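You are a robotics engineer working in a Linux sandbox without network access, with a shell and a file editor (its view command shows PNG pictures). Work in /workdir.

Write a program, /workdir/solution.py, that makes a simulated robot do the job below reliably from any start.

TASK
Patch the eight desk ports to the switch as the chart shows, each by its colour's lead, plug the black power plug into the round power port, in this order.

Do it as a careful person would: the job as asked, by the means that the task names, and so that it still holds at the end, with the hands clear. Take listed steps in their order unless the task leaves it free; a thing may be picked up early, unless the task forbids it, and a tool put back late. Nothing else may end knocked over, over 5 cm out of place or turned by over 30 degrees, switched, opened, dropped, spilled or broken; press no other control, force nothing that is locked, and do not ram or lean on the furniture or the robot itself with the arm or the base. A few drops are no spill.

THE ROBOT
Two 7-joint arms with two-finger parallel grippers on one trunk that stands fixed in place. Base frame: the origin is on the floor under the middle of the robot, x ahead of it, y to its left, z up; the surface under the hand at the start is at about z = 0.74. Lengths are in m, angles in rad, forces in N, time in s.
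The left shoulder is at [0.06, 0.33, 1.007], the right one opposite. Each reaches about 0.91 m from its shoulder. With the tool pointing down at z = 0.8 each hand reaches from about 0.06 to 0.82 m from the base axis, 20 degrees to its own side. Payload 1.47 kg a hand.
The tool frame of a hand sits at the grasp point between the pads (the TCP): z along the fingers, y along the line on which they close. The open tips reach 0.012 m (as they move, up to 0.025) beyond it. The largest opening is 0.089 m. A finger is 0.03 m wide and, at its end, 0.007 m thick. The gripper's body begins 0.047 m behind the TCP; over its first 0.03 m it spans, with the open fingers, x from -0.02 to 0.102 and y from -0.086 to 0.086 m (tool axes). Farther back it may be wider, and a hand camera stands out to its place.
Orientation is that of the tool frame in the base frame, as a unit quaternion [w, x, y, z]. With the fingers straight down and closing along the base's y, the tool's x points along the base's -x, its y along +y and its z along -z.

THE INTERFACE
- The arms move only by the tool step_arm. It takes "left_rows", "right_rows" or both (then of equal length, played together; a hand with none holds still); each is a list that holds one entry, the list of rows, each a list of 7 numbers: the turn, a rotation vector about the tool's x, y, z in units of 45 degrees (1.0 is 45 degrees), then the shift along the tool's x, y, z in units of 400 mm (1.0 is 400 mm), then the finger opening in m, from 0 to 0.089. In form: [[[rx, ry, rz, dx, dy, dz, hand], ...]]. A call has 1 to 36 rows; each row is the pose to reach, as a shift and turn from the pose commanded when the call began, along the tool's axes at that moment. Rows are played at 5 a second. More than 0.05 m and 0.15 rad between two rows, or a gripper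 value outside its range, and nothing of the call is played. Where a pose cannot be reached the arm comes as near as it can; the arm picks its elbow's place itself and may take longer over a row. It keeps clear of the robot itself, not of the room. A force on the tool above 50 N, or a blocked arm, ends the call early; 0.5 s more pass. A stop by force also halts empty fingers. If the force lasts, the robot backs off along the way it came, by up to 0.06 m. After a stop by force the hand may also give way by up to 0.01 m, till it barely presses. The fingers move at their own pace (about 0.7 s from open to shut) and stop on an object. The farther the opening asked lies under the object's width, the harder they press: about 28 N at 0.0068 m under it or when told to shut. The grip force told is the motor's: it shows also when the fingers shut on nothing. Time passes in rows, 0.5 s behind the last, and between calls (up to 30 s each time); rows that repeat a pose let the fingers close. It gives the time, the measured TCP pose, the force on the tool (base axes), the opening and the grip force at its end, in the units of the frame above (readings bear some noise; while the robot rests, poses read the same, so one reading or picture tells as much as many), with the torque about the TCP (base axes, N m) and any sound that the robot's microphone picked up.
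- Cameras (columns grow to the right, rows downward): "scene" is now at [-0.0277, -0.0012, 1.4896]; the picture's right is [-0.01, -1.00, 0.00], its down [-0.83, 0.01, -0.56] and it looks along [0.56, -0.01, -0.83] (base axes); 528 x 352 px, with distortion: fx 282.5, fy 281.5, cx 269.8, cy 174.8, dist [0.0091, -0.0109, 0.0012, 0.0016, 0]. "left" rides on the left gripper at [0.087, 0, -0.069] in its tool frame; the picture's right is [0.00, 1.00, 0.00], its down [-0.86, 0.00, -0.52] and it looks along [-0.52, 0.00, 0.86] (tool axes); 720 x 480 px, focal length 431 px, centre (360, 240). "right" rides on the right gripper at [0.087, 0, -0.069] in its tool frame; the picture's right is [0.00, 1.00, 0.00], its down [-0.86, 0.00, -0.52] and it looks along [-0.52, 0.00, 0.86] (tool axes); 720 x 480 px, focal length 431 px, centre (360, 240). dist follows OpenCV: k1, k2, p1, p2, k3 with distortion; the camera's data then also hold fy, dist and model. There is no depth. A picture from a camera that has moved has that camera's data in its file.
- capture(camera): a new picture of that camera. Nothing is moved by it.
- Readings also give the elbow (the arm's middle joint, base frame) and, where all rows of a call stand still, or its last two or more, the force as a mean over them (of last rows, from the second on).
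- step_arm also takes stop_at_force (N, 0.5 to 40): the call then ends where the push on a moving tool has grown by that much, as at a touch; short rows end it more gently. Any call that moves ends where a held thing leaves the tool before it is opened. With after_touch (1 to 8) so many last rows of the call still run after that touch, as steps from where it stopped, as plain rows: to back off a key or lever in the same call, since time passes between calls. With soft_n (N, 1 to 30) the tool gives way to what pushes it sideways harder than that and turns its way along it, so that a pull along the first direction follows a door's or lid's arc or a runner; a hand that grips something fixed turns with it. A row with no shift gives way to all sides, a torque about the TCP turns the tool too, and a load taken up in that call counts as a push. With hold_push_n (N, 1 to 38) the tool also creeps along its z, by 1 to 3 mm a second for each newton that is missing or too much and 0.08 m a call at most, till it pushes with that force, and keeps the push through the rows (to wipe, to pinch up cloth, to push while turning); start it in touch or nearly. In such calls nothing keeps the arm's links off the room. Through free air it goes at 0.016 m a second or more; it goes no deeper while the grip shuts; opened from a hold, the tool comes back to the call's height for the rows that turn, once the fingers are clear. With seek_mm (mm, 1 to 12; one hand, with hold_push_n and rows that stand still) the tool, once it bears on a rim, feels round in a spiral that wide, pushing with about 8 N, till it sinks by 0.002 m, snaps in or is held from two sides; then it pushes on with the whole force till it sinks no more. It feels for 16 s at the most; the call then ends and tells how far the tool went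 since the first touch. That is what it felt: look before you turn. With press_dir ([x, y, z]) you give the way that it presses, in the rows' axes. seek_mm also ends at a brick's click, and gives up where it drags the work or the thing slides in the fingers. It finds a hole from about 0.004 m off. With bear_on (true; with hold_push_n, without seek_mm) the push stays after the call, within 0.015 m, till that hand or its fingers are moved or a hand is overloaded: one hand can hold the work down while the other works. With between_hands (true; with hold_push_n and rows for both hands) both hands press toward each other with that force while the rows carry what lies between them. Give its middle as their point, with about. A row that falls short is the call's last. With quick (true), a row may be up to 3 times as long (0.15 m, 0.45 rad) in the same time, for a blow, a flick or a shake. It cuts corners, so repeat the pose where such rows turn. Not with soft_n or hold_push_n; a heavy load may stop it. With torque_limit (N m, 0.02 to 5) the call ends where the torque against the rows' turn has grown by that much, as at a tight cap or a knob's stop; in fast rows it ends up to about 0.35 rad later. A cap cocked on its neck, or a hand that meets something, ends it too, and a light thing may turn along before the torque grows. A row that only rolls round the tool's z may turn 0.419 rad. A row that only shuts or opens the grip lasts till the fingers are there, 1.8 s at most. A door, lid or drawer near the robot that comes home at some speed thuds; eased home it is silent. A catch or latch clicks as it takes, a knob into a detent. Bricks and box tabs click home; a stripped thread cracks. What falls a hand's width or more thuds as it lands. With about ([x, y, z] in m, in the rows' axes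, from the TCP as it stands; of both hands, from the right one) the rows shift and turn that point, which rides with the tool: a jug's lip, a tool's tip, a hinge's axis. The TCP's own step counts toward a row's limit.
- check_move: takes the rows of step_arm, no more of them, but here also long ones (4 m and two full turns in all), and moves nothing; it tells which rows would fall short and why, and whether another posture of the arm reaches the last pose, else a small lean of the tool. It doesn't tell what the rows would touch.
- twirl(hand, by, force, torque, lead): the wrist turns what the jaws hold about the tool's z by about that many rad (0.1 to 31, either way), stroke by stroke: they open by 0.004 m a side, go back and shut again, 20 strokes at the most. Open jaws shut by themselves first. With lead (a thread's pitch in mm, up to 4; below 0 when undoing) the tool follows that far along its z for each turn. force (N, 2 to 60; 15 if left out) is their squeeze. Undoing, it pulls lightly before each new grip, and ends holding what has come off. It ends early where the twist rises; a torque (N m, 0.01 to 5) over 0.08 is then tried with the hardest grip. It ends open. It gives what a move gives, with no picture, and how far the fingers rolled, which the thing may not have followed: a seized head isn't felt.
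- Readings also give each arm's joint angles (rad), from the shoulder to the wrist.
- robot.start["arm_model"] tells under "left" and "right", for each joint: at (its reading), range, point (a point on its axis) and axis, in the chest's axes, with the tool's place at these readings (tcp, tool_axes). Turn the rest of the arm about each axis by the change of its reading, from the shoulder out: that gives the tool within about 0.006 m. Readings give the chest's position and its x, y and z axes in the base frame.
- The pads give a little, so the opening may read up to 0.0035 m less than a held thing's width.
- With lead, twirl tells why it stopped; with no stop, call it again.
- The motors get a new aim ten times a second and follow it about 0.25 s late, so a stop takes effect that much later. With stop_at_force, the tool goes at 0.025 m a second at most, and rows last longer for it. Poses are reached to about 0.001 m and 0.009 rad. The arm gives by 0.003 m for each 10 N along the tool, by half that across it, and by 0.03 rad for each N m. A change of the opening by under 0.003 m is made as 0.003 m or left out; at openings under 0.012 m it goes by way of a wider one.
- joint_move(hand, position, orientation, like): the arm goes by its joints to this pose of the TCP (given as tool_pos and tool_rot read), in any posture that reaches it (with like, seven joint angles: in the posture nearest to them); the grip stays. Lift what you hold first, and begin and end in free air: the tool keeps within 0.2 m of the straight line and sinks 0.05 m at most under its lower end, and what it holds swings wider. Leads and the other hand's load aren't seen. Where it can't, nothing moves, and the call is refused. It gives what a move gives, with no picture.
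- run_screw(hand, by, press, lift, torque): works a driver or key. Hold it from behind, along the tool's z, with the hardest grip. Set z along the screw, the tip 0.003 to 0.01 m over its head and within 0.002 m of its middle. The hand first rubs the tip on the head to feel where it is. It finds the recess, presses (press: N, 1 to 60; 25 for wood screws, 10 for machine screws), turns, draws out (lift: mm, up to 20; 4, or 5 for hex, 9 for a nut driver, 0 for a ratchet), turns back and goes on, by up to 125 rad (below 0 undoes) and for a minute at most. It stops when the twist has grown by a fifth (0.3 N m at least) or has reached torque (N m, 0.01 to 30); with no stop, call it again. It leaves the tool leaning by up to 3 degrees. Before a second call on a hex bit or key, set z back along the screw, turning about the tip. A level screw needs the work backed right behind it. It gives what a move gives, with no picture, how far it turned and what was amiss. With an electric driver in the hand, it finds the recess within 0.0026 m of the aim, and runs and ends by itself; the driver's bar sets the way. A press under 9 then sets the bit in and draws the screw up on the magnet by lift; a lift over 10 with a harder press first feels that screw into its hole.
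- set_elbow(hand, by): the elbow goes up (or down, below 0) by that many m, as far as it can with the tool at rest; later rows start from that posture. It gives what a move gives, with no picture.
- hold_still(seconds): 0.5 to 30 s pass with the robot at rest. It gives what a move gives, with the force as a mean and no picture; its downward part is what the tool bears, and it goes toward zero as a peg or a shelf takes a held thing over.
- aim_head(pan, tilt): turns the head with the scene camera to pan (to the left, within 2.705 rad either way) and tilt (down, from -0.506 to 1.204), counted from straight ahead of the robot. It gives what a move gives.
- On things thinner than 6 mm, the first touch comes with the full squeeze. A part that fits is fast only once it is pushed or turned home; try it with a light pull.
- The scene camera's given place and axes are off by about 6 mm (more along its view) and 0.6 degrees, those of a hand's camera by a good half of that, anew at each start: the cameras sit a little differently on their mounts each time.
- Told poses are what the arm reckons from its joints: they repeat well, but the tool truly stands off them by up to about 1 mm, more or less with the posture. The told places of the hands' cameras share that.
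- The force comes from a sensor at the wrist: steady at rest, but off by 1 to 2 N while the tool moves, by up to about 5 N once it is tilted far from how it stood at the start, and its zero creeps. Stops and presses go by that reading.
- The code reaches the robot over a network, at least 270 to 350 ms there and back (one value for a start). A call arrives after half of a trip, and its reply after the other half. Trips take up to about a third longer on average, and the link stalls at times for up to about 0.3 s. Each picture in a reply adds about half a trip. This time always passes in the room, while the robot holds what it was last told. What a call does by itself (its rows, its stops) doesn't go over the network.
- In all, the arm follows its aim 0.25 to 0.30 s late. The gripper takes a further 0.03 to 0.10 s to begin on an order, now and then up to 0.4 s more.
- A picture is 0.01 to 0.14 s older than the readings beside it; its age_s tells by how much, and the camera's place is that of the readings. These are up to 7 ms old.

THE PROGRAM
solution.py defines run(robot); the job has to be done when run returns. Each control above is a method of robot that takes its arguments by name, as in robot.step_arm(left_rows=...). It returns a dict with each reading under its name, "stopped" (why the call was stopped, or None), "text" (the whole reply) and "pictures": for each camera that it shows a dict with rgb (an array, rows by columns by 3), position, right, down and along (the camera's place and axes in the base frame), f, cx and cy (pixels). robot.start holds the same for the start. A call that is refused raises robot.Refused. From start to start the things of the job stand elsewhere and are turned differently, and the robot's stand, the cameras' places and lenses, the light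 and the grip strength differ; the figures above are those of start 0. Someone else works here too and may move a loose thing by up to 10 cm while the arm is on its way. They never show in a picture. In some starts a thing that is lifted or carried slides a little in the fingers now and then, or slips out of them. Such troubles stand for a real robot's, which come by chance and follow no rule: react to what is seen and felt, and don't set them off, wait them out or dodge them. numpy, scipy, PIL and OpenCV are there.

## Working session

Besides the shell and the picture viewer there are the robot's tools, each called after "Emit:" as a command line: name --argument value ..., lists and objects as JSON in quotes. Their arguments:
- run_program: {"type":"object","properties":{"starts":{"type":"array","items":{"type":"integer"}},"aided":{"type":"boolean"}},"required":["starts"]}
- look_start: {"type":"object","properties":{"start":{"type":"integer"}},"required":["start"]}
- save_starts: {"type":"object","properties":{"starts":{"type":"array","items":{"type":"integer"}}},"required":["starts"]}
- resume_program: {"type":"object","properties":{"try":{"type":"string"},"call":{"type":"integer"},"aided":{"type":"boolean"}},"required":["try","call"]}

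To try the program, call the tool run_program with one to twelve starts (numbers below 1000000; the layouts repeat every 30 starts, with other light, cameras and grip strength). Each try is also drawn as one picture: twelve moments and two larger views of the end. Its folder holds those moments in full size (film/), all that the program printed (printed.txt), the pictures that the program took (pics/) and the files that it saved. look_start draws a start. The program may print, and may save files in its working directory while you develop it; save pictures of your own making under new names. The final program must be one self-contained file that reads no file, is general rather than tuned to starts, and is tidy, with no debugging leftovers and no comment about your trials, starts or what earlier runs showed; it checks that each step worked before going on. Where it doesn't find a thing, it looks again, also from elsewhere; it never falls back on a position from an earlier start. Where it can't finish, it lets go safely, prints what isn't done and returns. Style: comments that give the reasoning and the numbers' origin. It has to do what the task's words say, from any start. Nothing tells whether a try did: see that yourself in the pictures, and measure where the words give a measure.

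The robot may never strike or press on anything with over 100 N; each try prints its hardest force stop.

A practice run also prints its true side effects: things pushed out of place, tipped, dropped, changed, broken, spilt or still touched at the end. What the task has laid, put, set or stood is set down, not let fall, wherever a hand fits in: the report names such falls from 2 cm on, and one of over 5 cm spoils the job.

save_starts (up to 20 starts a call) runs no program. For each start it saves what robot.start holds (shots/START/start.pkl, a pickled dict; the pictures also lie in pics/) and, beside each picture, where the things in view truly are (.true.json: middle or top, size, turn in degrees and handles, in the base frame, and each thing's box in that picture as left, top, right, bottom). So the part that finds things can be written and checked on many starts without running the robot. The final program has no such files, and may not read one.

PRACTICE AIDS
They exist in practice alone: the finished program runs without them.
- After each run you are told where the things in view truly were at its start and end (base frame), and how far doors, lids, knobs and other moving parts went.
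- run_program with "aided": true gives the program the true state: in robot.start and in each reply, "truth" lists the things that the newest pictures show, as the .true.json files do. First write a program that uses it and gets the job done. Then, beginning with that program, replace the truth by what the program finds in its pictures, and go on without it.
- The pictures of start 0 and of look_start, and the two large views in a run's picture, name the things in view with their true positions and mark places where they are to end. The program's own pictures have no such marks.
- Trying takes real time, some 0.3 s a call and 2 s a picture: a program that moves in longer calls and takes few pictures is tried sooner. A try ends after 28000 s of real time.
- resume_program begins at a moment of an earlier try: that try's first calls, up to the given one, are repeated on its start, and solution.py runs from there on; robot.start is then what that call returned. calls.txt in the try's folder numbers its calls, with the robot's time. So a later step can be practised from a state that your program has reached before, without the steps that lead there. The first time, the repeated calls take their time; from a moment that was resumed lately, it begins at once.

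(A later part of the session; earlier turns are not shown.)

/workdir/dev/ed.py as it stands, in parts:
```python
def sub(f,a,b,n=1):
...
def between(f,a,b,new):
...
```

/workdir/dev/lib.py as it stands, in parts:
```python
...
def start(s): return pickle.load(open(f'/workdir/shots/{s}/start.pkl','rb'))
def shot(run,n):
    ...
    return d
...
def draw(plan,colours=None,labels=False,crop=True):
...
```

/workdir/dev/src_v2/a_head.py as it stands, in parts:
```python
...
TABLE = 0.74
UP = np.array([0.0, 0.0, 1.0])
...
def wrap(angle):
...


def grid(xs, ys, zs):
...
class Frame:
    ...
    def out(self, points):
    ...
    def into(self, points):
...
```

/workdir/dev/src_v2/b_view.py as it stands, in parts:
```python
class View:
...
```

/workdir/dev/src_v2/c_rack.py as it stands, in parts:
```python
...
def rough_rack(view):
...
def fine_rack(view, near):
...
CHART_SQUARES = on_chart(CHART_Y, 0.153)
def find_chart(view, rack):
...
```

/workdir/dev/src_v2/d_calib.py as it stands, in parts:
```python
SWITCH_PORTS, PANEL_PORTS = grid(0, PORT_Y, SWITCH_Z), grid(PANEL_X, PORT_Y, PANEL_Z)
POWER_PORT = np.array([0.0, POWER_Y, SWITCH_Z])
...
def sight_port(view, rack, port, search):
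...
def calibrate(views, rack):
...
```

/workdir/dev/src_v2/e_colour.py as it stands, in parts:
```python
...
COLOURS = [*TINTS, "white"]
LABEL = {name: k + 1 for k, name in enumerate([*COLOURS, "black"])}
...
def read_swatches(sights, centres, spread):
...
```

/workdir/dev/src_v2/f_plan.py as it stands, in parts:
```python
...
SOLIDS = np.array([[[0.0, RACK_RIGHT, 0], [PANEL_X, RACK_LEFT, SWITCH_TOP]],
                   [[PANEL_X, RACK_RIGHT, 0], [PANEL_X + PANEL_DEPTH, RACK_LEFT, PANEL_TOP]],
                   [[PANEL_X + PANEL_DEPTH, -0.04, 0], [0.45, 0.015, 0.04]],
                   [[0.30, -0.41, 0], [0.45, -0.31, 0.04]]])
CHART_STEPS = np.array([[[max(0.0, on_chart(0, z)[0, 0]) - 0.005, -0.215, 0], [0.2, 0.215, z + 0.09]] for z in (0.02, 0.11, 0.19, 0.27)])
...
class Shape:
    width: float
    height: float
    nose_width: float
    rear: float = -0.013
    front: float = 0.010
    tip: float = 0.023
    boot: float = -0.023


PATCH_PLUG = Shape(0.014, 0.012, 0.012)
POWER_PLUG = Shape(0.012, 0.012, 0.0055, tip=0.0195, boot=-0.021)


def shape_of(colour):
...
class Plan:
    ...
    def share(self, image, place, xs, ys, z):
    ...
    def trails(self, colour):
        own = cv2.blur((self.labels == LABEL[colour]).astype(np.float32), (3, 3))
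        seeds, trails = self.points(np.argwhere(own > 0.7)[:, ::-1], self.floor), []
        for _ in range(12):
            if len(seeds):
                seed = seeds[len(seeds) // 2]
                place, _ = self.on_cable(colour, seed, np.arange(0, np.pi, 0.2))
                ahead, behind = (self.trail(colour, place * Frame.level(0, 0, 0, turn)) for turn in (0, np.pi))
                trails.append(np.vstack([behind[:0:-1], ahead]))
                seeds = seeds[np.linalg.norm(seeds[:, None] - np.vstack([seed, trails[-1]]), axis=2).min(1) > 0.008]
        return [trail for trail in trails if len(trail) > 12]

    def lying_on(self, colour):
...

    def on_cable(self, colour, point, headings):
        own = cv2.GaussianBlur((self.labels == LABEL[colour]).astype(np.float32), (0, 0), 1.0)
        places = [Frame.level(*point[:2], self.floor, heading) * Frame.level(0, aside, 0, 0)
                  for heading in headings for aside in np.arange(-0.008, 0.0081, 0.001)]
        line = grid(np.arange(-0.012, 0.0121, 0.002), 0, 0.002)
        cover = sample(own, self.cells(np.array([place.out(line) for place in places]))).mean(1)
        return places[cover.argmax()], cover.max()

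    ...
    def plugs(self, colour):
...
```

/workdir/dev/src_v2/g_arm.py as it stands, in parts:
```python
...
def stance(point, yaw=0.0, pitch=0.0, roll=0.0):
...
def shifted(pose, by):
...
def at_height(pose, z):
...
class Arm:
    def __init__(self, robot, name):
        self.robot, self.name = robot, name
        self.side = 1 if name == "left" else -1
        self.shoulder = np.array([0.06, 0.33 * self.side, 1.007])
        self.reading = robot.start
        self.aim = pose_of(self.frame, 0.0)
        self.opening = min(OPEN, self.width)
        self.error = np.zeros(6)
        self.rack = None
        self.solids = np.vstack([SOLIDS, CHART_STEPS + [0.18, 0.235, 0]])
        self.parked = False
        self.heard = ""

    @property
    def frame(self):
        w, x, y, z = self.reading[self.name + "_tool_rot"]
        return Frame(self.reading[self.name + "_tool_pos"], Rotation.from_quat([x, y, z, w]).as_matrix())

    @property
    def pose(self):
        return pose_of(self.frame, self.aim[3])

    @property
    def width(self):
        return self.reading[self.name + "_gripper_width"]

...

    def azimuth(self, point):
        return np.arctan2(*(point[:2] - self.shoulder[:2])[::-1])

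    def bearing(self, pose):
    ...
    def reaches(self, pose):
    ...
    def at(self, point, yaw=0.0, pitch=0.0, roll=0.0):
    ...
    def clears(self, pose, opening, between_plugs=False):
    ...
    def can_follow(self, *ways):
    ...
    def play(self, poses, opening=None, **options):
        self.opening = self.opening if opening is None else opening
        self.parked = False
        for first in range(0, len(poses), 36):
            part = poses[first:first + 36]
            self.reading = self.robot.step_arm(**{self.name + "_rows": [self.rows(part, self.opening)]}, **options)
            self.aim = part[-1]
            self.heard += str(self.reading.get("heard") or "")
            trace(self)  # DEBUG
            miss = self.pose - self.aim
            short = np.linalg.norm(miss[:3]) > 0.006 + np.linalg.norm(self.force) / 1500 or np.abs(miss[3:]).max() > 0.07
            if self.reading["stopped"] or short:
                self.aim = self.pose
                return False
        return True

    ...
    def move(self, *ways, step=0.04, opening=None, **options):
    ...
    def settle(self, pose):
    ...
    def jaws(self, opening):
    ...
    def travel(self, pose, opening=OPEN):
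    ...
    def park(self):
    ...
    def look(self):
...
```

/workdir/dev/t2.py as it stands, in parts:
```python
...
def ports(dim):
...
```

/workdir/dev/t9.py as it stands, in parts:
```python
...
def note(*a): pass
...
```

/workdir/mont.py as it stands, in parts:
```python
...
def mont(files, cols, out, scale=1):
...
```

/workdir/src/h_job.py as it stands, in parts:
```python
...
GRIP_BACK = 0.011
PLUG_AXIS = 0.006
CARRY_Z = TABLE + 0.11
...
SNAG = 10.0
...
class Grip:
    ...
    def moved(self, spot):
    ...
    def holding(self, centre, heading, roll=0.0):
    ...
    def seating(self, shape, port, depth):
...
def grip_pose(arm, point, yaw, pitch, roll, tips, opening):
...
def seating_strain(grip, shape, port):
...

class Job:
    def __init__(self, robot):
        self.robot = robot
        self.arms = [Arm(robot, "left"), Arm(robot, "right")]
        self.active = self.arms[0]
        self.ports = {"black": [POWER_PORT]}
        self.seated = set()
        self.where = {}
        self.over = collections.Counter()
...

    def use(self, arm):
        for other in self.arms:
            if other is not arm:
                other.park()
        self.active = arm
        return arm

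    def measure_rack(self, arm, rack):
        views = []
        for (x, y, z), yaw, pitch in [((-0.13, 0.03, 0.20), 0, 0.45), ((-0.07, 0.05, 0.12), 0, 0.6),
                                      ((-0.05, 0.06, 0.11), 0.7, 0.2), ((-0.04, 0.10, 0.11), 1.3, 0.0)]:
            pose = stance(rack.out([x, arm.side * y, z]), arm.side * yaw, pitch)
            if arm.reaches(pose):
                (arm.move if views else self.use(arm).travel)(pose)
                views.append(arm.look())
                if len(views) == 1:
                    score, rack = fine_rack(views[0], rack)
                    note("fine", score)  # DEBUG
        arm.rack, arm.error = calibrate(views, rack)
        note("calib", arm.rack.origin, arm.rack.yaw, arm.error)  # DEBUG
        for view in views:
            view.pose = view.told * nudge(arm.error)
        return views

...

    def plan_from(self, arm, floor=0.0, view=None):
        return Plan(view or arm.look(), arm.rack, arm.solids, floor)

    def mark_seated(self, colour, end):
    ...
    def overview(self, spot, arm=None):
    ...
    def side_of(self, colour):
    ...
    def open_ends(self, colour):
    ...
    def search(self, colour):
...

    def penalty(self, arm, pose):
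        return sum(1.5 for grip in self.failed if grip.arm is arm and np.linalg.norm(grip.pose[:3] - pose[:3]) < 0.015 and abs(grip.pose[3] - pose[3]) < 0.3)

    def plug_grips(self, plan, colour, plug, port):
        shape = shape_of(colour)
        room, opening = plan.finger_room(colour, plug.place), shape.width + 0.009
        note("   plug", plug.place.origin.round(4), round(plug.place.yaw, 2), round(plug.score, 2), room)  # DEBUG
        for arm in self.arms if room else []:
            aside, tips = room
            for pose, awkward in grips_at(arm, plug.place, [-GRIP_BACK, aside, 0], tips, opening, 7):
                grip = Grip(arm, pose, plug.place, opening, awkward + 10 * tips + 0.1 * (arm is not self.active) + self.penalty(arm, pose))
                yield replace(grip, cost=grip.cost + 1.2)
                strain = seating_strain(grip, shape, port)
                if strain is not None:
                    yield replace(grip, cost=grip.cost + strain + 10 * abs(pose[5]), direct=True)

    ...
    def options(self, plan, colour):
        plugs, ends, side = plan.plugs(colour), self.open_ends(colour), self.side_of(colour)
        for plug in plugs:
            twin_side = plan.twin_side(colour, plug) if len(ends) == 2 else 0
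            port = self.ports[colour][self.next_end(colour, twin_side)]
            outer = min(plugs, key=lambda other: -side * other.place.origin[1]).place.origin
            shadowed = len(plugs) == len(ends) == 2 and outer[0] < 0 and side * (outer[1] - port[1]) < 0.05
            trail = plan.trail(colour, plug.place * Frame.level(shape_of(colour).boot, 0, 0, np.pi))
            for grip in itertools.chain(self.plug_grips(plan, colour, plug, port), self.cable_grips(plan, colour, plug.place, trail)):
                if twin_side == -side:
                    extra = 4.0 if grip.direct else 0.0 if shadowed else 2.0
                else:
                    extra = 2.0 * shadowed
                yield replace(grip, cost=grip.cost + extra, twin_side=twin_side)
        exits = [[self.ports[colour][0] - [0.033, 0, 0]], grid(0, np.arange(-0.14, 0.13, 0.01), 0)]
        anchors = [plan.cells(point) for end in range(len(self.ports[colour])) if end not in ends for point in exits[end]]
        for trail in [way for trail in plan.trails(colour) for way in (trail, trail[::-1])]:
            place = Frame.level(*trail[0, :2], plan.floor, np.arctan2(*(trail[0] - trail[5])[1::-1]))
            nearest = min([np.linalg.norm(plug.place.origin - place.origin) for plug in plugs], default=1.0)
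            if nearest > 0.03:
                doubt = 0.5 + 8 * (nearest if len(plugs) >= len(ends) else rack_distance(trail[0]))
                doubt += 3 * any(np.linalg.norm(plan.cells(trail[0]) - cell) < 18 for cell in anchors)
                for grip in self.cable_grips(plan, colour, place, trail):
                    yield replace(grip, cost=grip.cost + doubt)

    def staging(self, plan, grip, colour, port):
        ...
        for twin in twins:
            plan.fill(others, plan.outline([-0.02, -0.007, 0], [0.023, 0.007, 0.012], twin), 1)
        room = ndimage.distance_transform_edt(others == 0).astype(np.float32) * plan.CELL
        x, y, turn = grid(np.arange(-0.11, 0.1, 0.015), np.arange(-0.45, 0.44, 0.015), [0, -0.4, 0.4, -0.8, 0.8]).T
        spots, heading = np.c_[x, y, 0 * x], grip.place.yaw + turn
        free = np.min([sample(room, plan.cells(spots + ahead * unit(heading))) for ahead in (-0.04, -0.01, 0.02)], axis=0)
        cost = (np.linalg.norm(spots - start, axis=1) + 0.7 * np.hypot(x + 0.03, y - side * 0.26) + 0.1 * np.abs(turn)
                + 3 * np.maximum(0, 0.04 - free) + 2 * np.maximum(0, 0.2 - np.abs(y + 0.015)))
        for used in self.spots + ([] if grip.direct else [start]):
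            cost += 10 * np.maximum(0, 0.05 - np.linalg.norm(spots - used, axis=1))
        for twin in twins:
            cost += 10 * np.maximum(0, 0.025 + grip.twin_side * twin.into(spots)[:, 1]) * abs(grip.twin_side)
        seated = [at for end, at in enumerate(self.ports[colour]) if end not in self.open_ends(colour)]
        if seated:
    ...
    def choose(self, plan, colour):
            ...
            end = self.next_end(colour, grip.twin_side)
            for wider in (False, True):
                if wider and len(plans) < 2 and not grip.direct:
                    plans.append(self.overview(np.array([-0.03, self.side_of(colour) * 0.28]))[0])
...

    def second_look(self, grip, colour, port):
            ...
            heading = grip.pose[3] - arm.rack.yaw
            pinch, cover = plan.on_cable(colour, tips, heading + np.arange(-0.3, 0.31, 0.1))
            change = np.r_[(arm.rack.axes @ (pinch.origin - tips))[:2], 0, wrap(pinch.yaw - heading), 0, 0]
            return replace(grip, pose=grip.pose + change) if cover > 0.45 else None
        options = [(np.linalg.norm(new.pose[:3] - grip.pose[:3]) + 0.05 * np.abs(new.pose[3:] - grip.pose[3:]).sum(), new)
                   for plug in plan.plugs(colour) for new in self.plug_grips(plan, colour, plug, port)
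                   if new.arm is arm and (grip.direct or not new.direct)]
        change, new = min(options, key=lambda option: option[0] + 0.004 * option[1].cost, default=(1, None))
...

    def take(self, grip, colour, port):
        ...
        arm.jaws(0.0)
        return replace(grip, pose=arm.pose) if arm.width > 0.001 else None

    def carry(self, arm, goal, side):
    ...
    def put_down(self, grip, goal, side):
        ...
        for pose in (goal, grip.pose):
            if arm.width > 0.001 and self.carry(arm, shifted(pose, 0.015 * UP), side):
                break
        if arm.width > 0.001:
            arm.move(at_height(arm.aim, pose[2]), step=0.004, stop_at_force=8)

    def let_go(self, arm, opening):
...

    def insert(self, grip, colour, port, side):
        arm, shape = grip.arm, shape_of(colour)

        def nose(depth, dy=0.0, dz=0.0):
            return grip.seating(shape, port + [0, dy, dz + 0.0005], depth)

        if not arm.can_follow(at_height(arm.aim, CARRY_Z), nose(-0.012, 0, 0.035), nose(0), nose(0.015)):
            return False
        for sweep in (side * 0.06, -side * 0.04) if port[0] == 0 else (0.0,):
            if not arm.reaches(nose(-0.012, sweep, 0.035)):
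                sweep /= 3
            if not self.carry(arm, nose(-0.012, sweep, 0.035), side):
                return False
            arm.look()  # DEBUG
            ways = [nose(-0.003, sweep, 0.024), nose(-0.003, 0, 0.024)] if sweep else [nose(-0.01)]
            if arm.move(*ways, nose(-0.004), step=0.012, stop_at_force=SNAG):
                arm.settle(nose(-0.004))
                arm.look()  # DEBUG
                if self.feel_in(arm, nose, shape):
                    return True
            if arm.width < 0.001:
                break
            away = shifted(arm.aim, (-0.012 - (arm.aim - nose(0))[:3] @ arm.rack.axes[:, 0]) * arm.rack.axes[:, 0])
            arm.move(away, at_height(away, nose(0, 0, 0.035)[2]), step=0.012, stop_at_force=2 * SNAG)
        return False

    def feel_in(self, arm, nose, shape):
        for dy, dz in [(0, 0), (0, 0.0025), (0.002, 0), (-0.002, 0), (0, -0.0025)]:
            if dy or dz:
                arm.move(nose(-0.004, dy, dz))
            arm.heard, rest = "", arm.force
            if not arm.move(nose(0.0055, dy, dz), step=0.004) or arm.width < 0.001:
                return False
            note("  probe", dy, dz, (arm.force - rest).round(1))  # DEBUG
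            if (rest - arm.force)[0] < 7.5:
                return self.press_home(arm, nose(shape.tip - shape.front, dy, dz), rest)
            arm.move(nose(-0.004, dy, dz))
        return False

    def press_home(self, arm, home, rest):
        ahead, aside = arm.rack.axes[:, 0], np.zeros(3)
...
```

View /workdir/v/a.png

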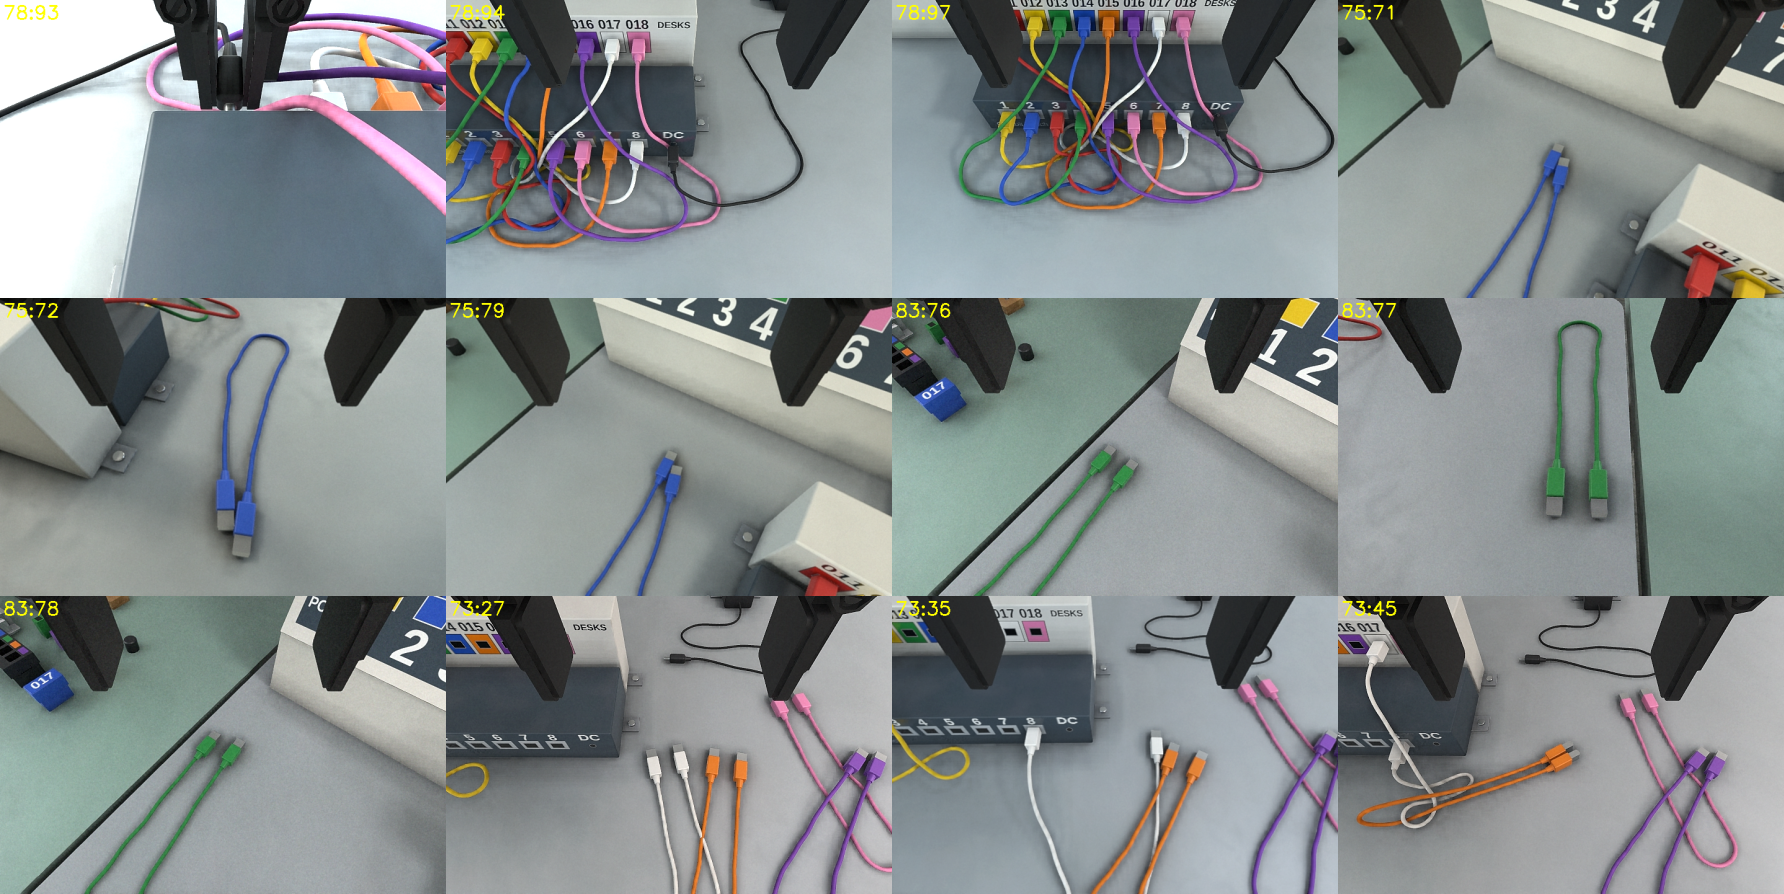

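```bash
cd /workdir && grep order runs/017_start73/trace.txt | head -3; cat > dev/t22.py <<'E'
exec(open('/workdir/dev/lib.py').read())
run=sys.argv[1]; ims=[]
for n in map(int,sys.argv[2:]):
    d=shot(run,n); plan=Plan(d['view'],d['frame'],SOLIDS)
    print(n,{c:{k:round(float(v),1) for k,v in plan.lying_on(c).items() if v>0.5} for c in COLOURS if plan.trails(c)})
    ims.append(draw(plan)); ims.append(draw(plan,labels=True))
mont(ims,4,'v/a.png',0.9)
E
python3 dev/t22.py 017_start73 4 5 6 7
```

```text
order yellow {('purple', 'pink'): 144, ('orange', 'white'): 3, ('blue', 'red'): 9, ('red', 'blue'): 3}
order white {('purple', 'pink'): 144, ('orange', 'white'): 3, ('blue', 'red'): 20, ('red', 'blue'): 3}
order orange {('purple', 'pink'): 144, ('blue', 'red'): 20, ('red', 'blue'): 3}
4 {'orange': {}, 'purple': {'pink': 0.5}, 'pink': {'purple': 69.3}, 'white': {}}
5 {'purple': {'pink': 0.8}, 'pink': {'purple': 57.0}}
6 {'orange': {'white': 0.8}, 'purple': {}, 'pink': {'purple': 144.4}, 'white': {'orange': 2.3}}
7 {'orange': {}, 'purple': {}, 'pink': {'purple': 24.2}, 'white': {'orange': 3.0}}
```

View /workdir/v/a.png

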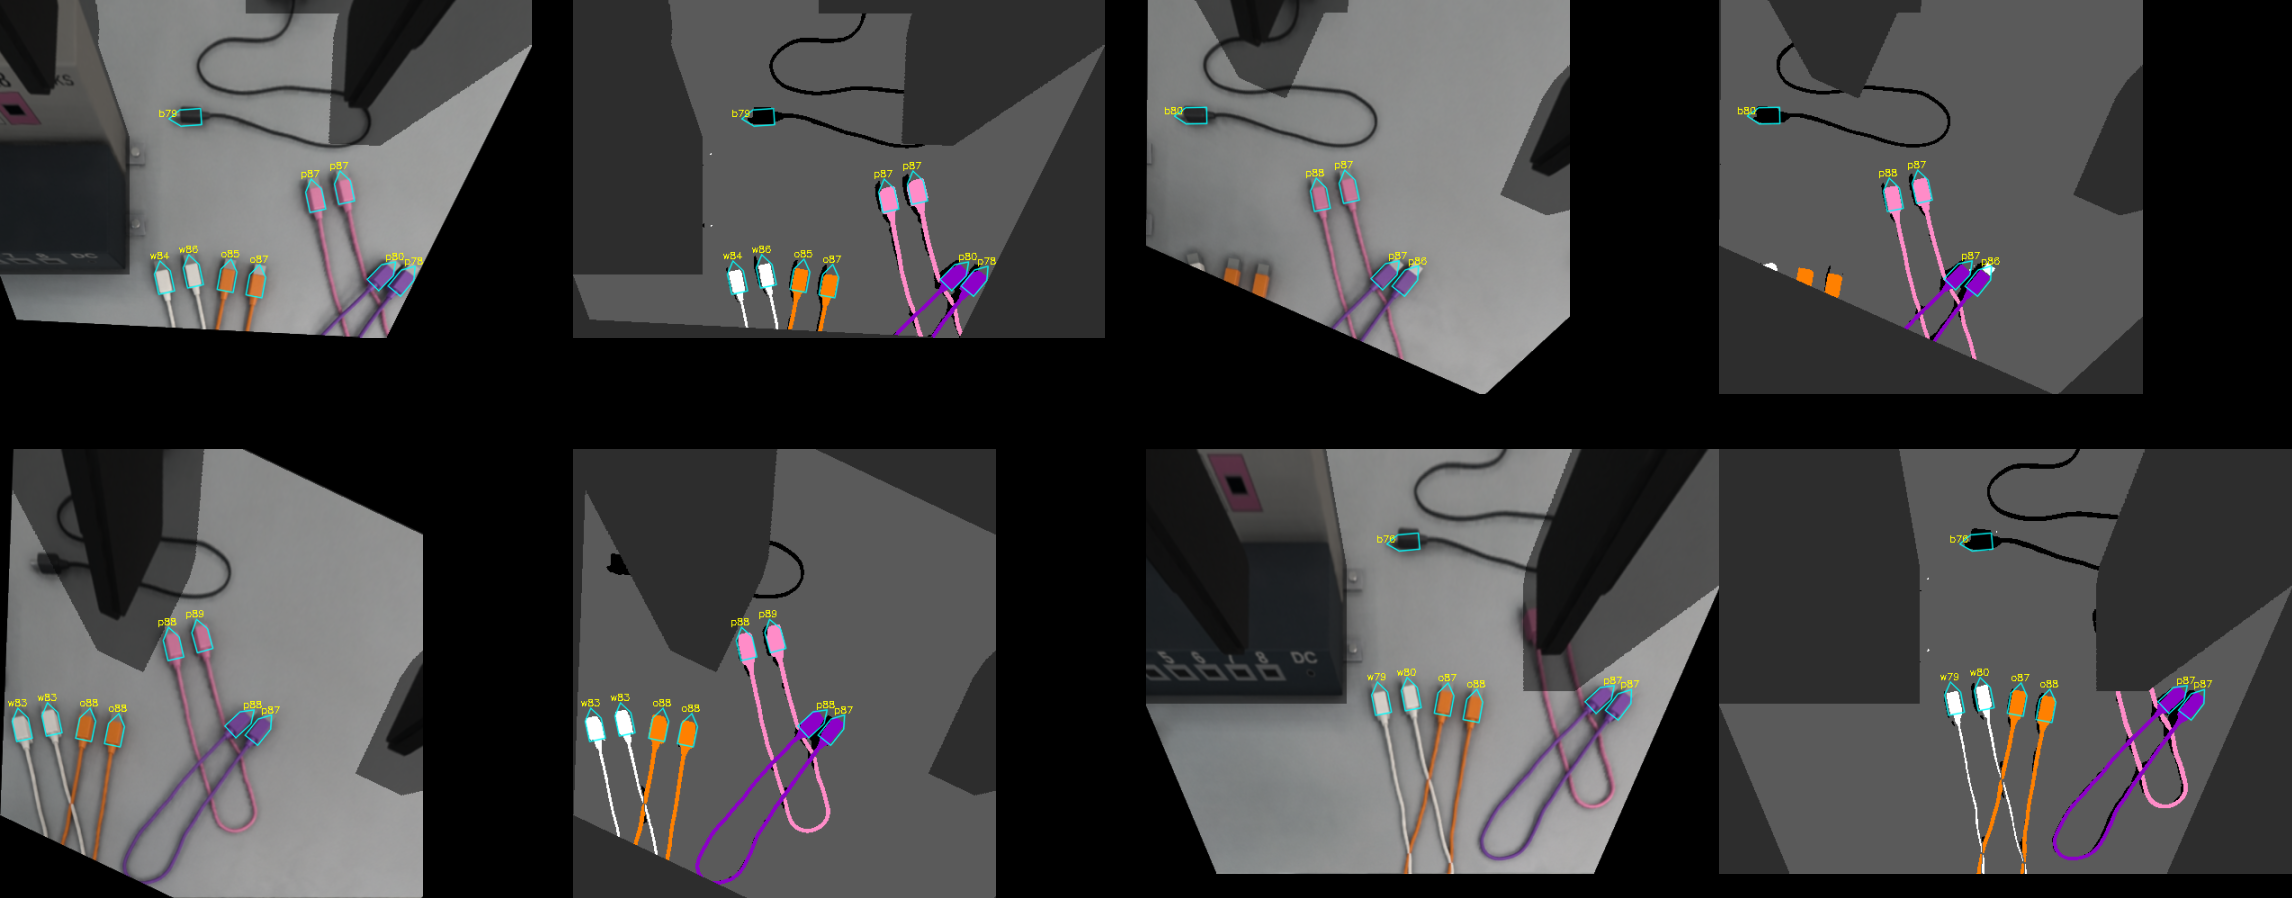

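```bash
cd /workdir && cat > dev/e1.py <<'E'
exec(open('dev/ed.py').read())
J='h_job.py'
# ---- plan
sub('f_plan.py','''    def on_cable(self, colour, point, headings):''','''    def shows(self, colour, place):
        shape = shape_of(colour)
        return self.share(self.seen, place, (shape.rear - 0.002, shape.front + 0.003), (-0.005, 0.005), 0.006) > 0.93

    def on_cable(self, colour, point, headings, span):''')
sub('f_plan.py','''        places = [Frame.level(*point[:2], self.floor, heading) * Frame.level(0, aside, 0, 0)
                  for heading in headings for aside in np.arange(-0.008, 0.0081, 0.001)]
''','''        headings, asides, _ = grid(headings, np.arange(-span, span + 1e-6, 0.001), 0).T
        places = [Frame.level(*point[:2], self.floor, heading) * Frame.level(0, aside, 0, 0) for heading, aside in zip(headings, asides)]
''')
sub('f_plan.py','''        return places[cover.argmax()], cover.max()''','''        best = (cover - 15 * np.maximum(0, np.abs(asides) - 0.008)).argmax()
        return places[best], cover[best]''')
sub('f_plan.py','np.arange(0, np.pi, 0.2))','np.arange(0, np.pi, 0.2), 0.008)')
sub('f_plan.py','''    boot: float = -0.023
''','''    boot: float = -0.023

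    def fits(self, width):
        widest = self.width if self.width > self.height else np.hypot(self.width, self.height)
        return self.width - 0.0014 < width < widest + 0.001
''')
# ---- arm
sub('g_arm.py','''        self.heard = ""
''','''        self.heard = ""
        self.drift = 0.0
''')
sub('g_arm.py','''            short = np.linalg.norm(miss[:3]) > 0.006 + np.linalg.norm(self.force) / 1500 or np.abs(miss[3:]).max() > 0.07
''','''            give = np.linalg.norm(self.force) / 1100
            short = np.linalg.norm(miss[:3]) > 0.006 + give or np.abs(miss[3:]).max() > 0.07 + give
''')
sub('g_arm.py','''    def azimuth(self''','''    @property
    def empty(self):
        return self.width < 0.001

    def azimuth(self''')
# ---- job: survey
between(J,'class Job:','    def use(','''class Stuck(Exception):
    pass


class Job:
    def __init__(self, robot):
        self.robot = robot
        self.arms = [Arm(robot, "left"), Arm(robot, "right")]
        self.active = self.arms[0]
        self.ports = {}
        self.seated = set()
        self.where = {}
        self.over = collections.Counter()
        self.failed, self.spots = [], []
        self.rolled = 0

''')
between(J,'    def measure_rack','    def plan_from','''    def find_rack(self):
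        yield rough_rack(View(self.robot.start["pictures"]["scene"]))[1]
        for pan in (0.0, 0.3, -0.3):
            self.active.park()
            self.robot.aim_head(pan=pan, tilt=0.9)
            yield rough_rack(View(self.robot.capture(camera="scene")["pictures"]["scene"]))[1]

    def measure_rack(self, arm, guesses):
        for retry, rack in enumerate(guesses):
            views = []
            for (x, y, z), yaw, pitch in [((-0.13, 0.03, 0.20), 0, 0.45), ((-0.07, 0.05, 0.12), 0, 0.6),
                                          ((-0.05, 0.06, 0.11), 0.7, 0.2), ((-0.04, 0.10, 0.11), 1.3, 0.0)]:
                pose = stance(rack.out([x - 0.01 * retry, arm.side * (y - 0.015 * retry), z]), arm.side * yaw, pitch)
                if arm.reaches(pose):
                    (arm.move if views else self.use(arm).travel)(pose)
                    views.append(arm.look())
                    if len(views) == 1:
                        score, rack = fine_rack(views[0], rack)
                        note("fine", score)  # DEBUG
                        if score < 0.5:
                            break
            fit = calibrate(views, rack) if len(views) > 1 else None
            if fit:
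                arm.rack, arm.error = fit
                note("calib", arm.rack.origin, arm.rack.yaw, arm.error)  # DEBUG
                return [(view, arm.rack) for view in views]
            note("!calib")  # DEBUG
        raise Stuck("the switch and the panel were not found")

    def read_chart(self, arm):
        for place in ([-0.10, 0.22, 0.24], [-0.06, 0.17, 0.28], [-0.14, 0.27, 0.27], [-0.02, 0.22, 0.24]):
            pose = arm.at(place, 0, 0.85)
            pose[3] = max(0, arm.azimuth(pose) + 0.1)
            self.use(arm).travel(pose)
            view = arm.look()
            score, chart = find_chart(view, arm.rack)
            names, doubt = read_swatches([(view, chart)], CHART_SQUARES, grid(0, [-0.004, 0, 0.004], [-0.003, 0.003]))
            note("chart", score, arm.rack.into(chart.origin), names, doubt)  # DEBUG
            if score > 0.8 and doubt < 0.3:
                for hand in self.arms:
                    hand.solids = np.vstack([SOLIDS, CHART_STEPS + arm.rack.into(chart.origin)])
                return names
        raise Stuck("the chart could not be read")

    def face_ports(self, side, height):
        arm = self.arms[side < 0]
        self.use(arm).travel(arm.at([-0.09, side * 0.06, height], 0, 0.5))
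        return arm.look(), arm.rack

    def read_desks(self, sights):
        closer = ([self.face_ports(side, height) for side in (1, -1)] for height in (0.15, 0.20))
        for views in itertools.chain([sights], closer):
            names, doubt = read_swatches(views, PANEL_PORTS, grid(0, [-0.0095, 0, 0.0095], [-0.0095, 0.0095]))
            note(names, doubt)  # DEBUG
            if doubt < 0.3:
                return names
        raise Stuck("the colours of the desk ports could not be read")

    def survey_side(self, arm):
        for x, y in [(0.06, 0.24), (0.06, 0.41), (-0.08, 0.41), (-0.08, 0.22)]:
            self.overview(np.array([x, arm.side * y - 0.015]), arm)

    def survey(self):
        left, right = self.arms
        left.park()
        right.park()
        sights = self.measure_rack(right, self.find_rack())
        self.survey_side(right)
        sights += self.measure_rack(left, [right.rack] * 3)
        chart = self.read_chart(left)
        self.survey_side(left)
        desks = self.read_desks(sights)
        self.ports = {colour: [SWITCH_PORTS[chart.index(colour)], PANEL_PORTS[desks.index(colour)]] for colour in COLOURS}
        self.ports["black"] = [POWER_PORT]

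''')
between(J,'    def penalty','    def plug_grips','''    def penalty(self, arm, pose):
        near = [grip for grip in self.failed if np.linalg.norm(grip.pose[:3] - pose[:3]) < 0.015]
        return sum(2.0 if grip.arm is arm and abs(grip.pose[3] - pose[3]) < 0.3 else 1.0 for grip in near)

''')
sub(J,'''                yield replace(grip, cost=grip.cost + extra, twin_side=twin_side)''','''                if len(ends) == 2 and self.rolled > 2:
                    extra = 3.0 * (np.linalg.norm(plug.place.origin - self.spots[-1]) < 0.025)
                yield replace(grip, cost=grip.cost + extra, twin_side=twin_side)''')
sub(J,'''        for used in self.spots + ([] if grip.direct else [start]):
            cost += 10 * np.maximum(0, 0.05 - np.linalg.norm(spots - used, axis=1))
''','''        spread = 0.14 if self.rolled else 0.05
        for used in self.spots + ([] if grip.direct and not self.rolled else [start]):
            cost += 0.5 * np.maximum(0, 1 - np.linalg.norm(spots - used, axis=1) / spread)
''')
sub(J,'''            for wider in (False, True):
                if wider and len(plans) < 2 and not grip.direct:''','''            for wider in [True] if self.rolled else [False, True]:
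                if wider and len(plans) < 2 and (self.rolled or not grip.direct):''')
sub(J,'''heading + np.arange(-0.3, 0.31, 0.1))
            change = np.r_[(arm.rack.axes @ (pinch.origin - tips))[:2], 0, wrap(pinch.yaw - heading), 0, 0]
            return replace(grip, pose=grip.pose + change) if cover > 0.45 else None
''','''heading + np.arange(-0.5, 0.51, 0.1), 0.025)
            pose = grip.pose + np.r_[(arm.rack.axes @ (pinch.origin - tips))[:2], 0, wrap(pinch.yaw - heading), 0, 0]
            return replace(grip, pose=pose) if cover > 0.45 and arm.clears(shifted(pose, 0.003 * UP), grip.opening - 0.004) else None
''')
sub(J,'''                   for plug in plan.plugs(colour) for new in self.plug_grips(plan, colour, plug, port)
                   if new.arm''','''                   for plug in plan.plugs(colour) if plan.shows(colour, plug.place)
                   for new in self.plug_grips(plan, colour, plug, port) if new.arm''')
sub(J,'''        return replace(grip, pose=arm.pose) if arm.width > 0.001 else None
''','''        return None if arm.empty else replace(grip, pose=arm.pose)

    def square_up(self, grip, shape, port, way):
        arm, first, opening = grip.arm, grip, 0.022
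        for roll in (0.45 * way, -0.45 * way):
            point, yaw = first.place.out([-GRIP_BACK, 0, 0]), first.pose[3] - arm.rack.yaw
            pose = grip_pose(arm, point, yaw, first.pose[4], roll, 0.001, opening)
            if not shape.fits(arm.width) and arm.reaches(pose) and arm.clears(pose, opening):
                arm.jaws(opening)
                arm.move(shifted(first.pose, 0.003 * UP), pose, step=0.006, stop_at_force=8)
                arm.jaws(0.0)
                note("   square", roll, arm.width)  # DEBUG
                grip = replace(grip, pose=arm.pose, place=first.place * Frame.level(0, 0, 0.002, 0))
        return replace(grip, direct=grip.direct and seating_strain(grip, shape, port) is not None)

    def drag(self, grip, spot):
        arm, goal = grip.arm, grip.moved(spot)
        for lift in (0.005, 0.04, 0.08):
            done = arm.move(*(at_height(pose, goal[2] + lift) for pose in (arm.aim, goal)), step=0.01, stop_at_force=6)
            if done or arm.empty:
                break
        if lift > 0.005 and not arm.empty:
            arm.move(at_height(arm.aim, goal[2] + 0.005), step=0.01, stop_at_force=6)
        return done
''')
sub(J,'''            if arm.width > 0.001 and self.carry(''','''            if not arm.empty and self.carry(''')
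sub(J,'''        if arm.width > 0.001:
            arm.move(at_height(arm.aim, pose[2])''','''        if not arm.empty:
            arm.move(at_height(arm.aim, pose[2])''')
between(J,'    def insert(',None,'''    def insert(self, grip, colour, port, side):
        arm, shape = grip.arm, shape_of(colour)
        ahead, across = arm.rack.axes.T[:2]

        def nose(depth, dy=0.0, dz=0.0):
            return grip.seating(shape, port + [0, dy + arm.drift, dz + 0.0005], depth)

        if not arm.can_follow(at_height(arm.aim, CARRY_Z), nose(-0.012, 0, 0.035), nose(0), nose(0.015)):
            return False
        for sweep in (side * 0.06, -side * 0.04) if port[0] == 0 else (0.0,):
            if not arm.reaches(nose(-0.012, sweep, 0.035)):
                sweep /= 3
            if not self.carry(arm, nose(-0.012, sweep, 0.035), side):
                return False
            arm.look()  # DEBUG
            ways = [nose(-0.003, sweep, 0.024), nose(-0.003, 0, 0.024)] if sweep else [nose(-0.01)]
            back = 0.0
            if arm.move(*ways, nose(-0.004), step=0.012, stop_at_force=SNAG):
                arm.settle(nose(-0.004))
                arm.look()  # DEBUG
                arm.heard, rest = "", arm.force
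                home = self.feel_for_port(arm, nose, shape)
                if home is not None and not self.press(arm, home, rest) and self.is_caught(arm, home):
                    back = 0.007
                    note("   regrip")  # DEBUG
                    arm.jaws(shape.width + 0.004)
                    arm.move(shifted(arm.aim, -back * ahead), step=0.004, stop_at_force=SNAG)
                    arm.jaws(0.0)
                    self.press(arm, shifted(home, -back * ahead), rest)
                if "snap" in arm.heard:
                    arm.drift += 0.5 * np.clip((arm.pose - nose(0))[:3] @ across, -0.002, 0.002)
                    return True
                arm.move(shifted(arm.aim, (nose(-0.004 - back) - arm.aim)[:3] @ ahead * ahead), step=0.004)
            if arm.empty:
                break
            away = shifted(arm.aim, (nose(-0.012 - back) - arm.aim)[:3] @ ahead * ahead)
            arm.move(away, at_height(away, nose(0, 0, 0.035)[2]), step=0.012, stop_at_force=2 * SNAG)
            if back:
                break
        return False

    def feel_for_port(self, arm, nose, shape):
        felt = []
        for dy, dz in [(0, 0), (0, 0.0025), (0.002, 0), (-0.002, 0), (0, -0.0025)]:
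            if dy or dz:
                arm.move(nose(-0.004, dy, dz))
            rest = arm.force
            if not arm.move(nose(0.0055, dy, dz), step=0.004) or arm.empty:
                return None
            note("  probe", dy, dz, (arm.force - rest).round(1))  # DEBUG
            felt.append(((rest - arm.force)[0], dy, dz))
            if felt[-1][0] < 7.5 or "snap" in arm.heard:
                return nose(shape.tip - shape.front, dy, dz)
            arm.move(nose(-0.004, dy, dz))
        push, dy, dz = min(felt)
        if shape is POWER_PLUG and push < 13:
            arm.move(nose(-0.004, dy, dz))
            return nose(shape.tip - shape.front, dy, dz)
        return None

    def press(self, arm, home, rest):
        ahead, aside, beyond = arm.rack.axes[:, 0], np.zeros(3), 0.005
        while beyond < 0.036 and not arm.empty and "snap" not in arm.heard:
            arm.move(shifted(home, beyond * (ahead + 0.15 * UP) + aside), step=0.004)
            load = arm.force - rest
            push = -load @ ahead
            if arm.reading["stopped"] or push > 39 or (arm.pose - home)[:3] @ ahead > 0.008:
                break
            aside += (load + push * ahead) / 5000
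            beyond += min(0.005, (44 - push) / 2000)
        arm.move(shifted(arm.aim, (arm.pose[:3] - arm.aim[:3]) * 1.1))
        return "snap" in arm.heard

    def is_caught(self, arm, home):
        ahead, across = arm.rack.axes.T[:2]
        if arm.empty or (home - arm.pose)[:3] @ ahead > 0.008:
            return False
        here, forces = arm.aim, []
        for aside in (0.0025, -0.0025, 0.0):
            arm.move(shifted(here, aside * across))
            forces.append(arm.force @ across)
        note("   caught", forces)  # DEBUG
        return forces[1] - forces[0] > 7

    def tipping(self, grip, spot, way):
        arm = grip.arm
        for roll in (0.9 * way, 0.6 * way):
            pose = grip.holding(spot.out(0.023 * UP), spot.yaw, roll)
            if arm.reaches(pose) and arm.clears(pose, 0.03) and arm.can_follow(at_height(pose, CARRY_Z), pose):
                note("   tipping", roll)  # DEBUG
                return pose
        return grip.holding(spot.out((PLUG_AXIS + 0.002) * UP), spot.yaw)

    def shake_out(self, grip, colour):
        arm, kind = grip.arm, np.random.randint(4)
        note("   shake", kind)  # DEBUG
        level = at_height(arm.aim * [1, 1, 1, 1, 1, 0], CARRY_Z)
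        arm.move(at_height(arm.aim, CARRY_Z), level, step=0.02, stop_at_force=6)
        if kind == 1:
            seated = [at for end, at in enumerate(self.ports[colour]) if end not in self.open_ends(colour)]
            outward = (level[:3] - arm.rack.out(seated[0] if seated else [0, 0, 0])) * [1, 1, 0]
            ways = [shifted(level, far * outward / np.linalg.norm(outward)) for far in np.arange(0.02, 0.25, 0.02)]
            ways = list(itertools.takewhile(lambda pose: arm.reaches(pose) and arm.clears(pose, 0.02), ways))
            if ways:
                arm.move(*ways, step=0.01, stop_at_force=4)
        if kind >= 2:
            ways = list(itertools.takewhile(arm.reaches, [shifted(level, rise * UP) for rise in np.arange(0.02, 0.25, 0.02)]))
            if ways:
                arm.move(*ways, step=0.01, stop_at_force=4)
            high = arm.aim
            if kind == 3:
                high = shifted(high, -0.03 * UP)
                turn = np.array([0, 0, 0, arm.side * np.pi * (1 if arm.bearing(high)[1] < 2.9 else -1), 0, 0])
                if arm.reaches(high + turn):
                    arm.move(high, high + turn, at_height(high + turn, TABLE + 0.06), at_height(high, TABLE + 0.06), step=0.02, stop_at_force=6)
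            arm.move(at_height(high, CARRY_Z), step=0.02, stop_at_force=6)

    def use_plug(self, grip, colour, end, spot):
        arm, port, shape, side = grip.arm, self.ports[colour][end], shape_of(colour), self.side_of(colour)
        note("   width", arm.width, "" if shape.fits(arm.width) else "!odd")  # DEBUG
        way = (-1) ** self.rolled
        if colour != "black" and not shape.fits(arm.width):
            grip = self.square_up(grip, shape, port, way)
        if arm.empty:
            return False
        if colour != "black" and not shape.fits(arm.width):
            self.rolled += 1
            self.shake_out(grip, colour)
            self.put_down(grip, self.tipping(grip, spot, way), side)
        elif grip.direct and shape.fits(arm.width) and self.insert(grip, colour, port, side):
            return True
        else:
            self.put_down(grip, grip.moved(spot), side)
        note("   lost" * arm.empty)  # DEBUG
        return False

    def attempt(self, colour):
        plan = self.search(colour)
        if plan and plan.plugs(colour):
            self.where[colour] = np.mean([plug.place.origin[:2] for plug in plan.plugs(colour)], axis=0)
        grip, end, spot = self.choose(plan, colour) if plan else (None, None, None)
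        if grip is None:
            note("   no grip")  # DEBUG
            self.where.pop(colour, None)
            return
        arm = grip.arm
        note("   grip", arm.name, grip.pose.round(3), "cost %.2f" % grip.cost, f"direct{end}" * int(grip.direct), "cable" * int(grip.on_cable), "outer" * int(grip.twin_side == -self.side_of(colour)))  # DEBUG
        note("   spot", spot.origin.round(3), round(spot.yaw, 2))  # DEBUG
        held = self.take(grip, colour, self.ports[colour][end])
        note("   not taken" * (held is None))  # DEBUG
        if held is None or held.on_cable and not self.drag(held, spot):
            self.failed.append(grip)
        elif not held.on_cable and self.use_plug(held, colour, end, spot):
            self.let_go(arm, shape_of(colour).width + 0.005)
            self.mark_seated(colour, end)
            return
        if held:
            self.spots.append(spot.origin)
            self.where[colour] = arm.rack.into(arm.aim[:3])[:2]
        self.let_go(arm, grip.opening)
        if arm.contorted:
            arm.park()

    def free_hand(self):
        arm = self.active
        arm.aim = arm.pose
        if arm.opening == 0 and not arm.empty:
            arm.move(at_height(arm.aim, TABLE + 0.028), step=0.01, stop_at_force=5)
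        if not arm.parked:
            self.let_go(arm, max(arm.width, 0.022))
            arm.park()

    def plug_in(self, colour):
        self.failed, self.spots, self.rolled, misses = [], [], 0, 0
        while self.open_ends(colour) and misses < 8:
            note("==", colour, len(self.ports[colour]) - len(self.open_ends(colour)), self.active.reading["clock"])  # DEBUG
            before = len(self.seated)
            try:
                self.attempt(colour)
            except self.robot.Refused as error:
                note("!refused", error)  # DEBUG
                self.free_hand()
            misses += 1
            if len(self.seated) > before:
                self.failed, self.spots, self.rolled, misses = [], [], 0, 0
        self.active.park()

    def inspect(self):
        sights = [self.face_ports(side, 0.17) for side in (-1, 1)]
        self.active.park()
        for colour, end in sorted(self.seated):
            if colour != "black" and any(sight_port(view, rack, self.ports[colour][end], 0.002) is not None for view, rack in sights):
                note("!empty", colour, end)  # DEBUG
                self.seated.remove((colour, end))

    def undone(self):
        return [colour for colour in LABEL if colour not in self.ports or self.open_ends(colour)]

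    def patch(self):
        waiting = [colour for colour in self.undone() if colour != "black"]
        while waiting:
            colour = min(waiting, key=lambda name: np.linalg.norm(self.where.get(name, (0.15, 0.2)) - np.array([-0.06, -0.015]))
                         + 0.5 * sum(self.over[other, name] > self.over[name, other] + 2.5 for other in waiting))
            waiting.remove(colour)
            self.plug_in(colour)

    def work(self):
        self.survey()
        for _ in range(4):
            self.patch()
            note("== check 0", self.active.reading["clock"])  # DEBUG
            self.inspect()
            if self.undone() == ["black"]:
                self.plug_in("black")
                note("== end 0", self.active.reading["clock"])  # DEBUG
                self.inspect()
            if not self.undone():
                return


def run(robot):
    job = Job(robot)
    try:
        job.work()
    except (Stuck, robot.Refused) as error:
        print("Giving up:", error)
        job.free_hand()
    undone = ["the power plug" if colour == "black" else f"the {colour} lead" for colour in job.undone()]
    print("Not plugged in: " + ", ".join(undone) if undone else "All eight leads and the power plug are in.")
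''')
E
python3 dev/e1.py && ./build.sh && python3 -c "import solution" && grep -n "self.ports\[" src/h_job.py | head -8; grep -h -E "^fine|^\['" runs/01[567]_*/trace.txt | awk '{print $1=="fine"? "fine "$2 : "desk "$NF}' | sort -k1,1 -k2,2n | awk '{a[$1]=a[$1]" "substr($2,1,4)} END{for(k in a) print k,a[k]}'
```

```text
164:        self.ports["black"] = [POWER_PORT]
172:            arm.solids = np.vstack([arm.solids, [self.ports[colour][end] + [[-0.031, -0.007, -0.006], [0, 0.007, 0.006]]]])
197:        return 1 if self.where.get(colour, self.ports[colour][0])[1] > -0.015 else -1
200:        return [end for end in range(len(self.ports[colour])) if (colour, end) not in self.seated]
219:        crossing = len(ends) == 2 and twin_side * (self.ports[colour][0][1] - self.ports[colour][1][1]) > 1.5 * PITCH
249:            port = self.ports[colour][self.next_end(colour, twin_side)]
261:        exits = [[self.ports[colour][0] - [0.033, 0, 0]], grid(0, np.arange(-0.14, 0.13, 0.01), 0)]
262:        anchors = [plan.cells(point) for end in range(len(self.ports[colour])) if end not in ends for point in exits[end]]
fine  0.48 0.82 0.82 0.82 0.82 0.82 0.82 0.82 0.83 0.83 0.83 0.83 0.83 0.83 0.83 0.83 0.83 0.83 0.83 0.83 0.84 0.84 0.84 0.84 0.84 0.84 0.84 0.84 0.84 0.85 0.85 0.85 0.85 0.85 0.85 0.85 0.85 0.86 0.86 0.86 0.86 0.86 0.86 0.87 0.87 0.87 0.87 0.87 0.87 0.87 0.88 0.88 0.88 0.88 0.88 0.88 0.88 0.88 0.88 0.88 0.88 0.89 0.89 0.90
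desk  0.12 0.13 0.14 0.14 0.14 0.14 0.15 0.15 0.15 0.15 0.15 0.15 0.15 0.15 0.15 0.15 0.15 0.16 0.16 0.16 0.16 0.16 0.16 0.16 0.17 0.17 0.17 0.17 0.17 0.17 0.17 0.50
```

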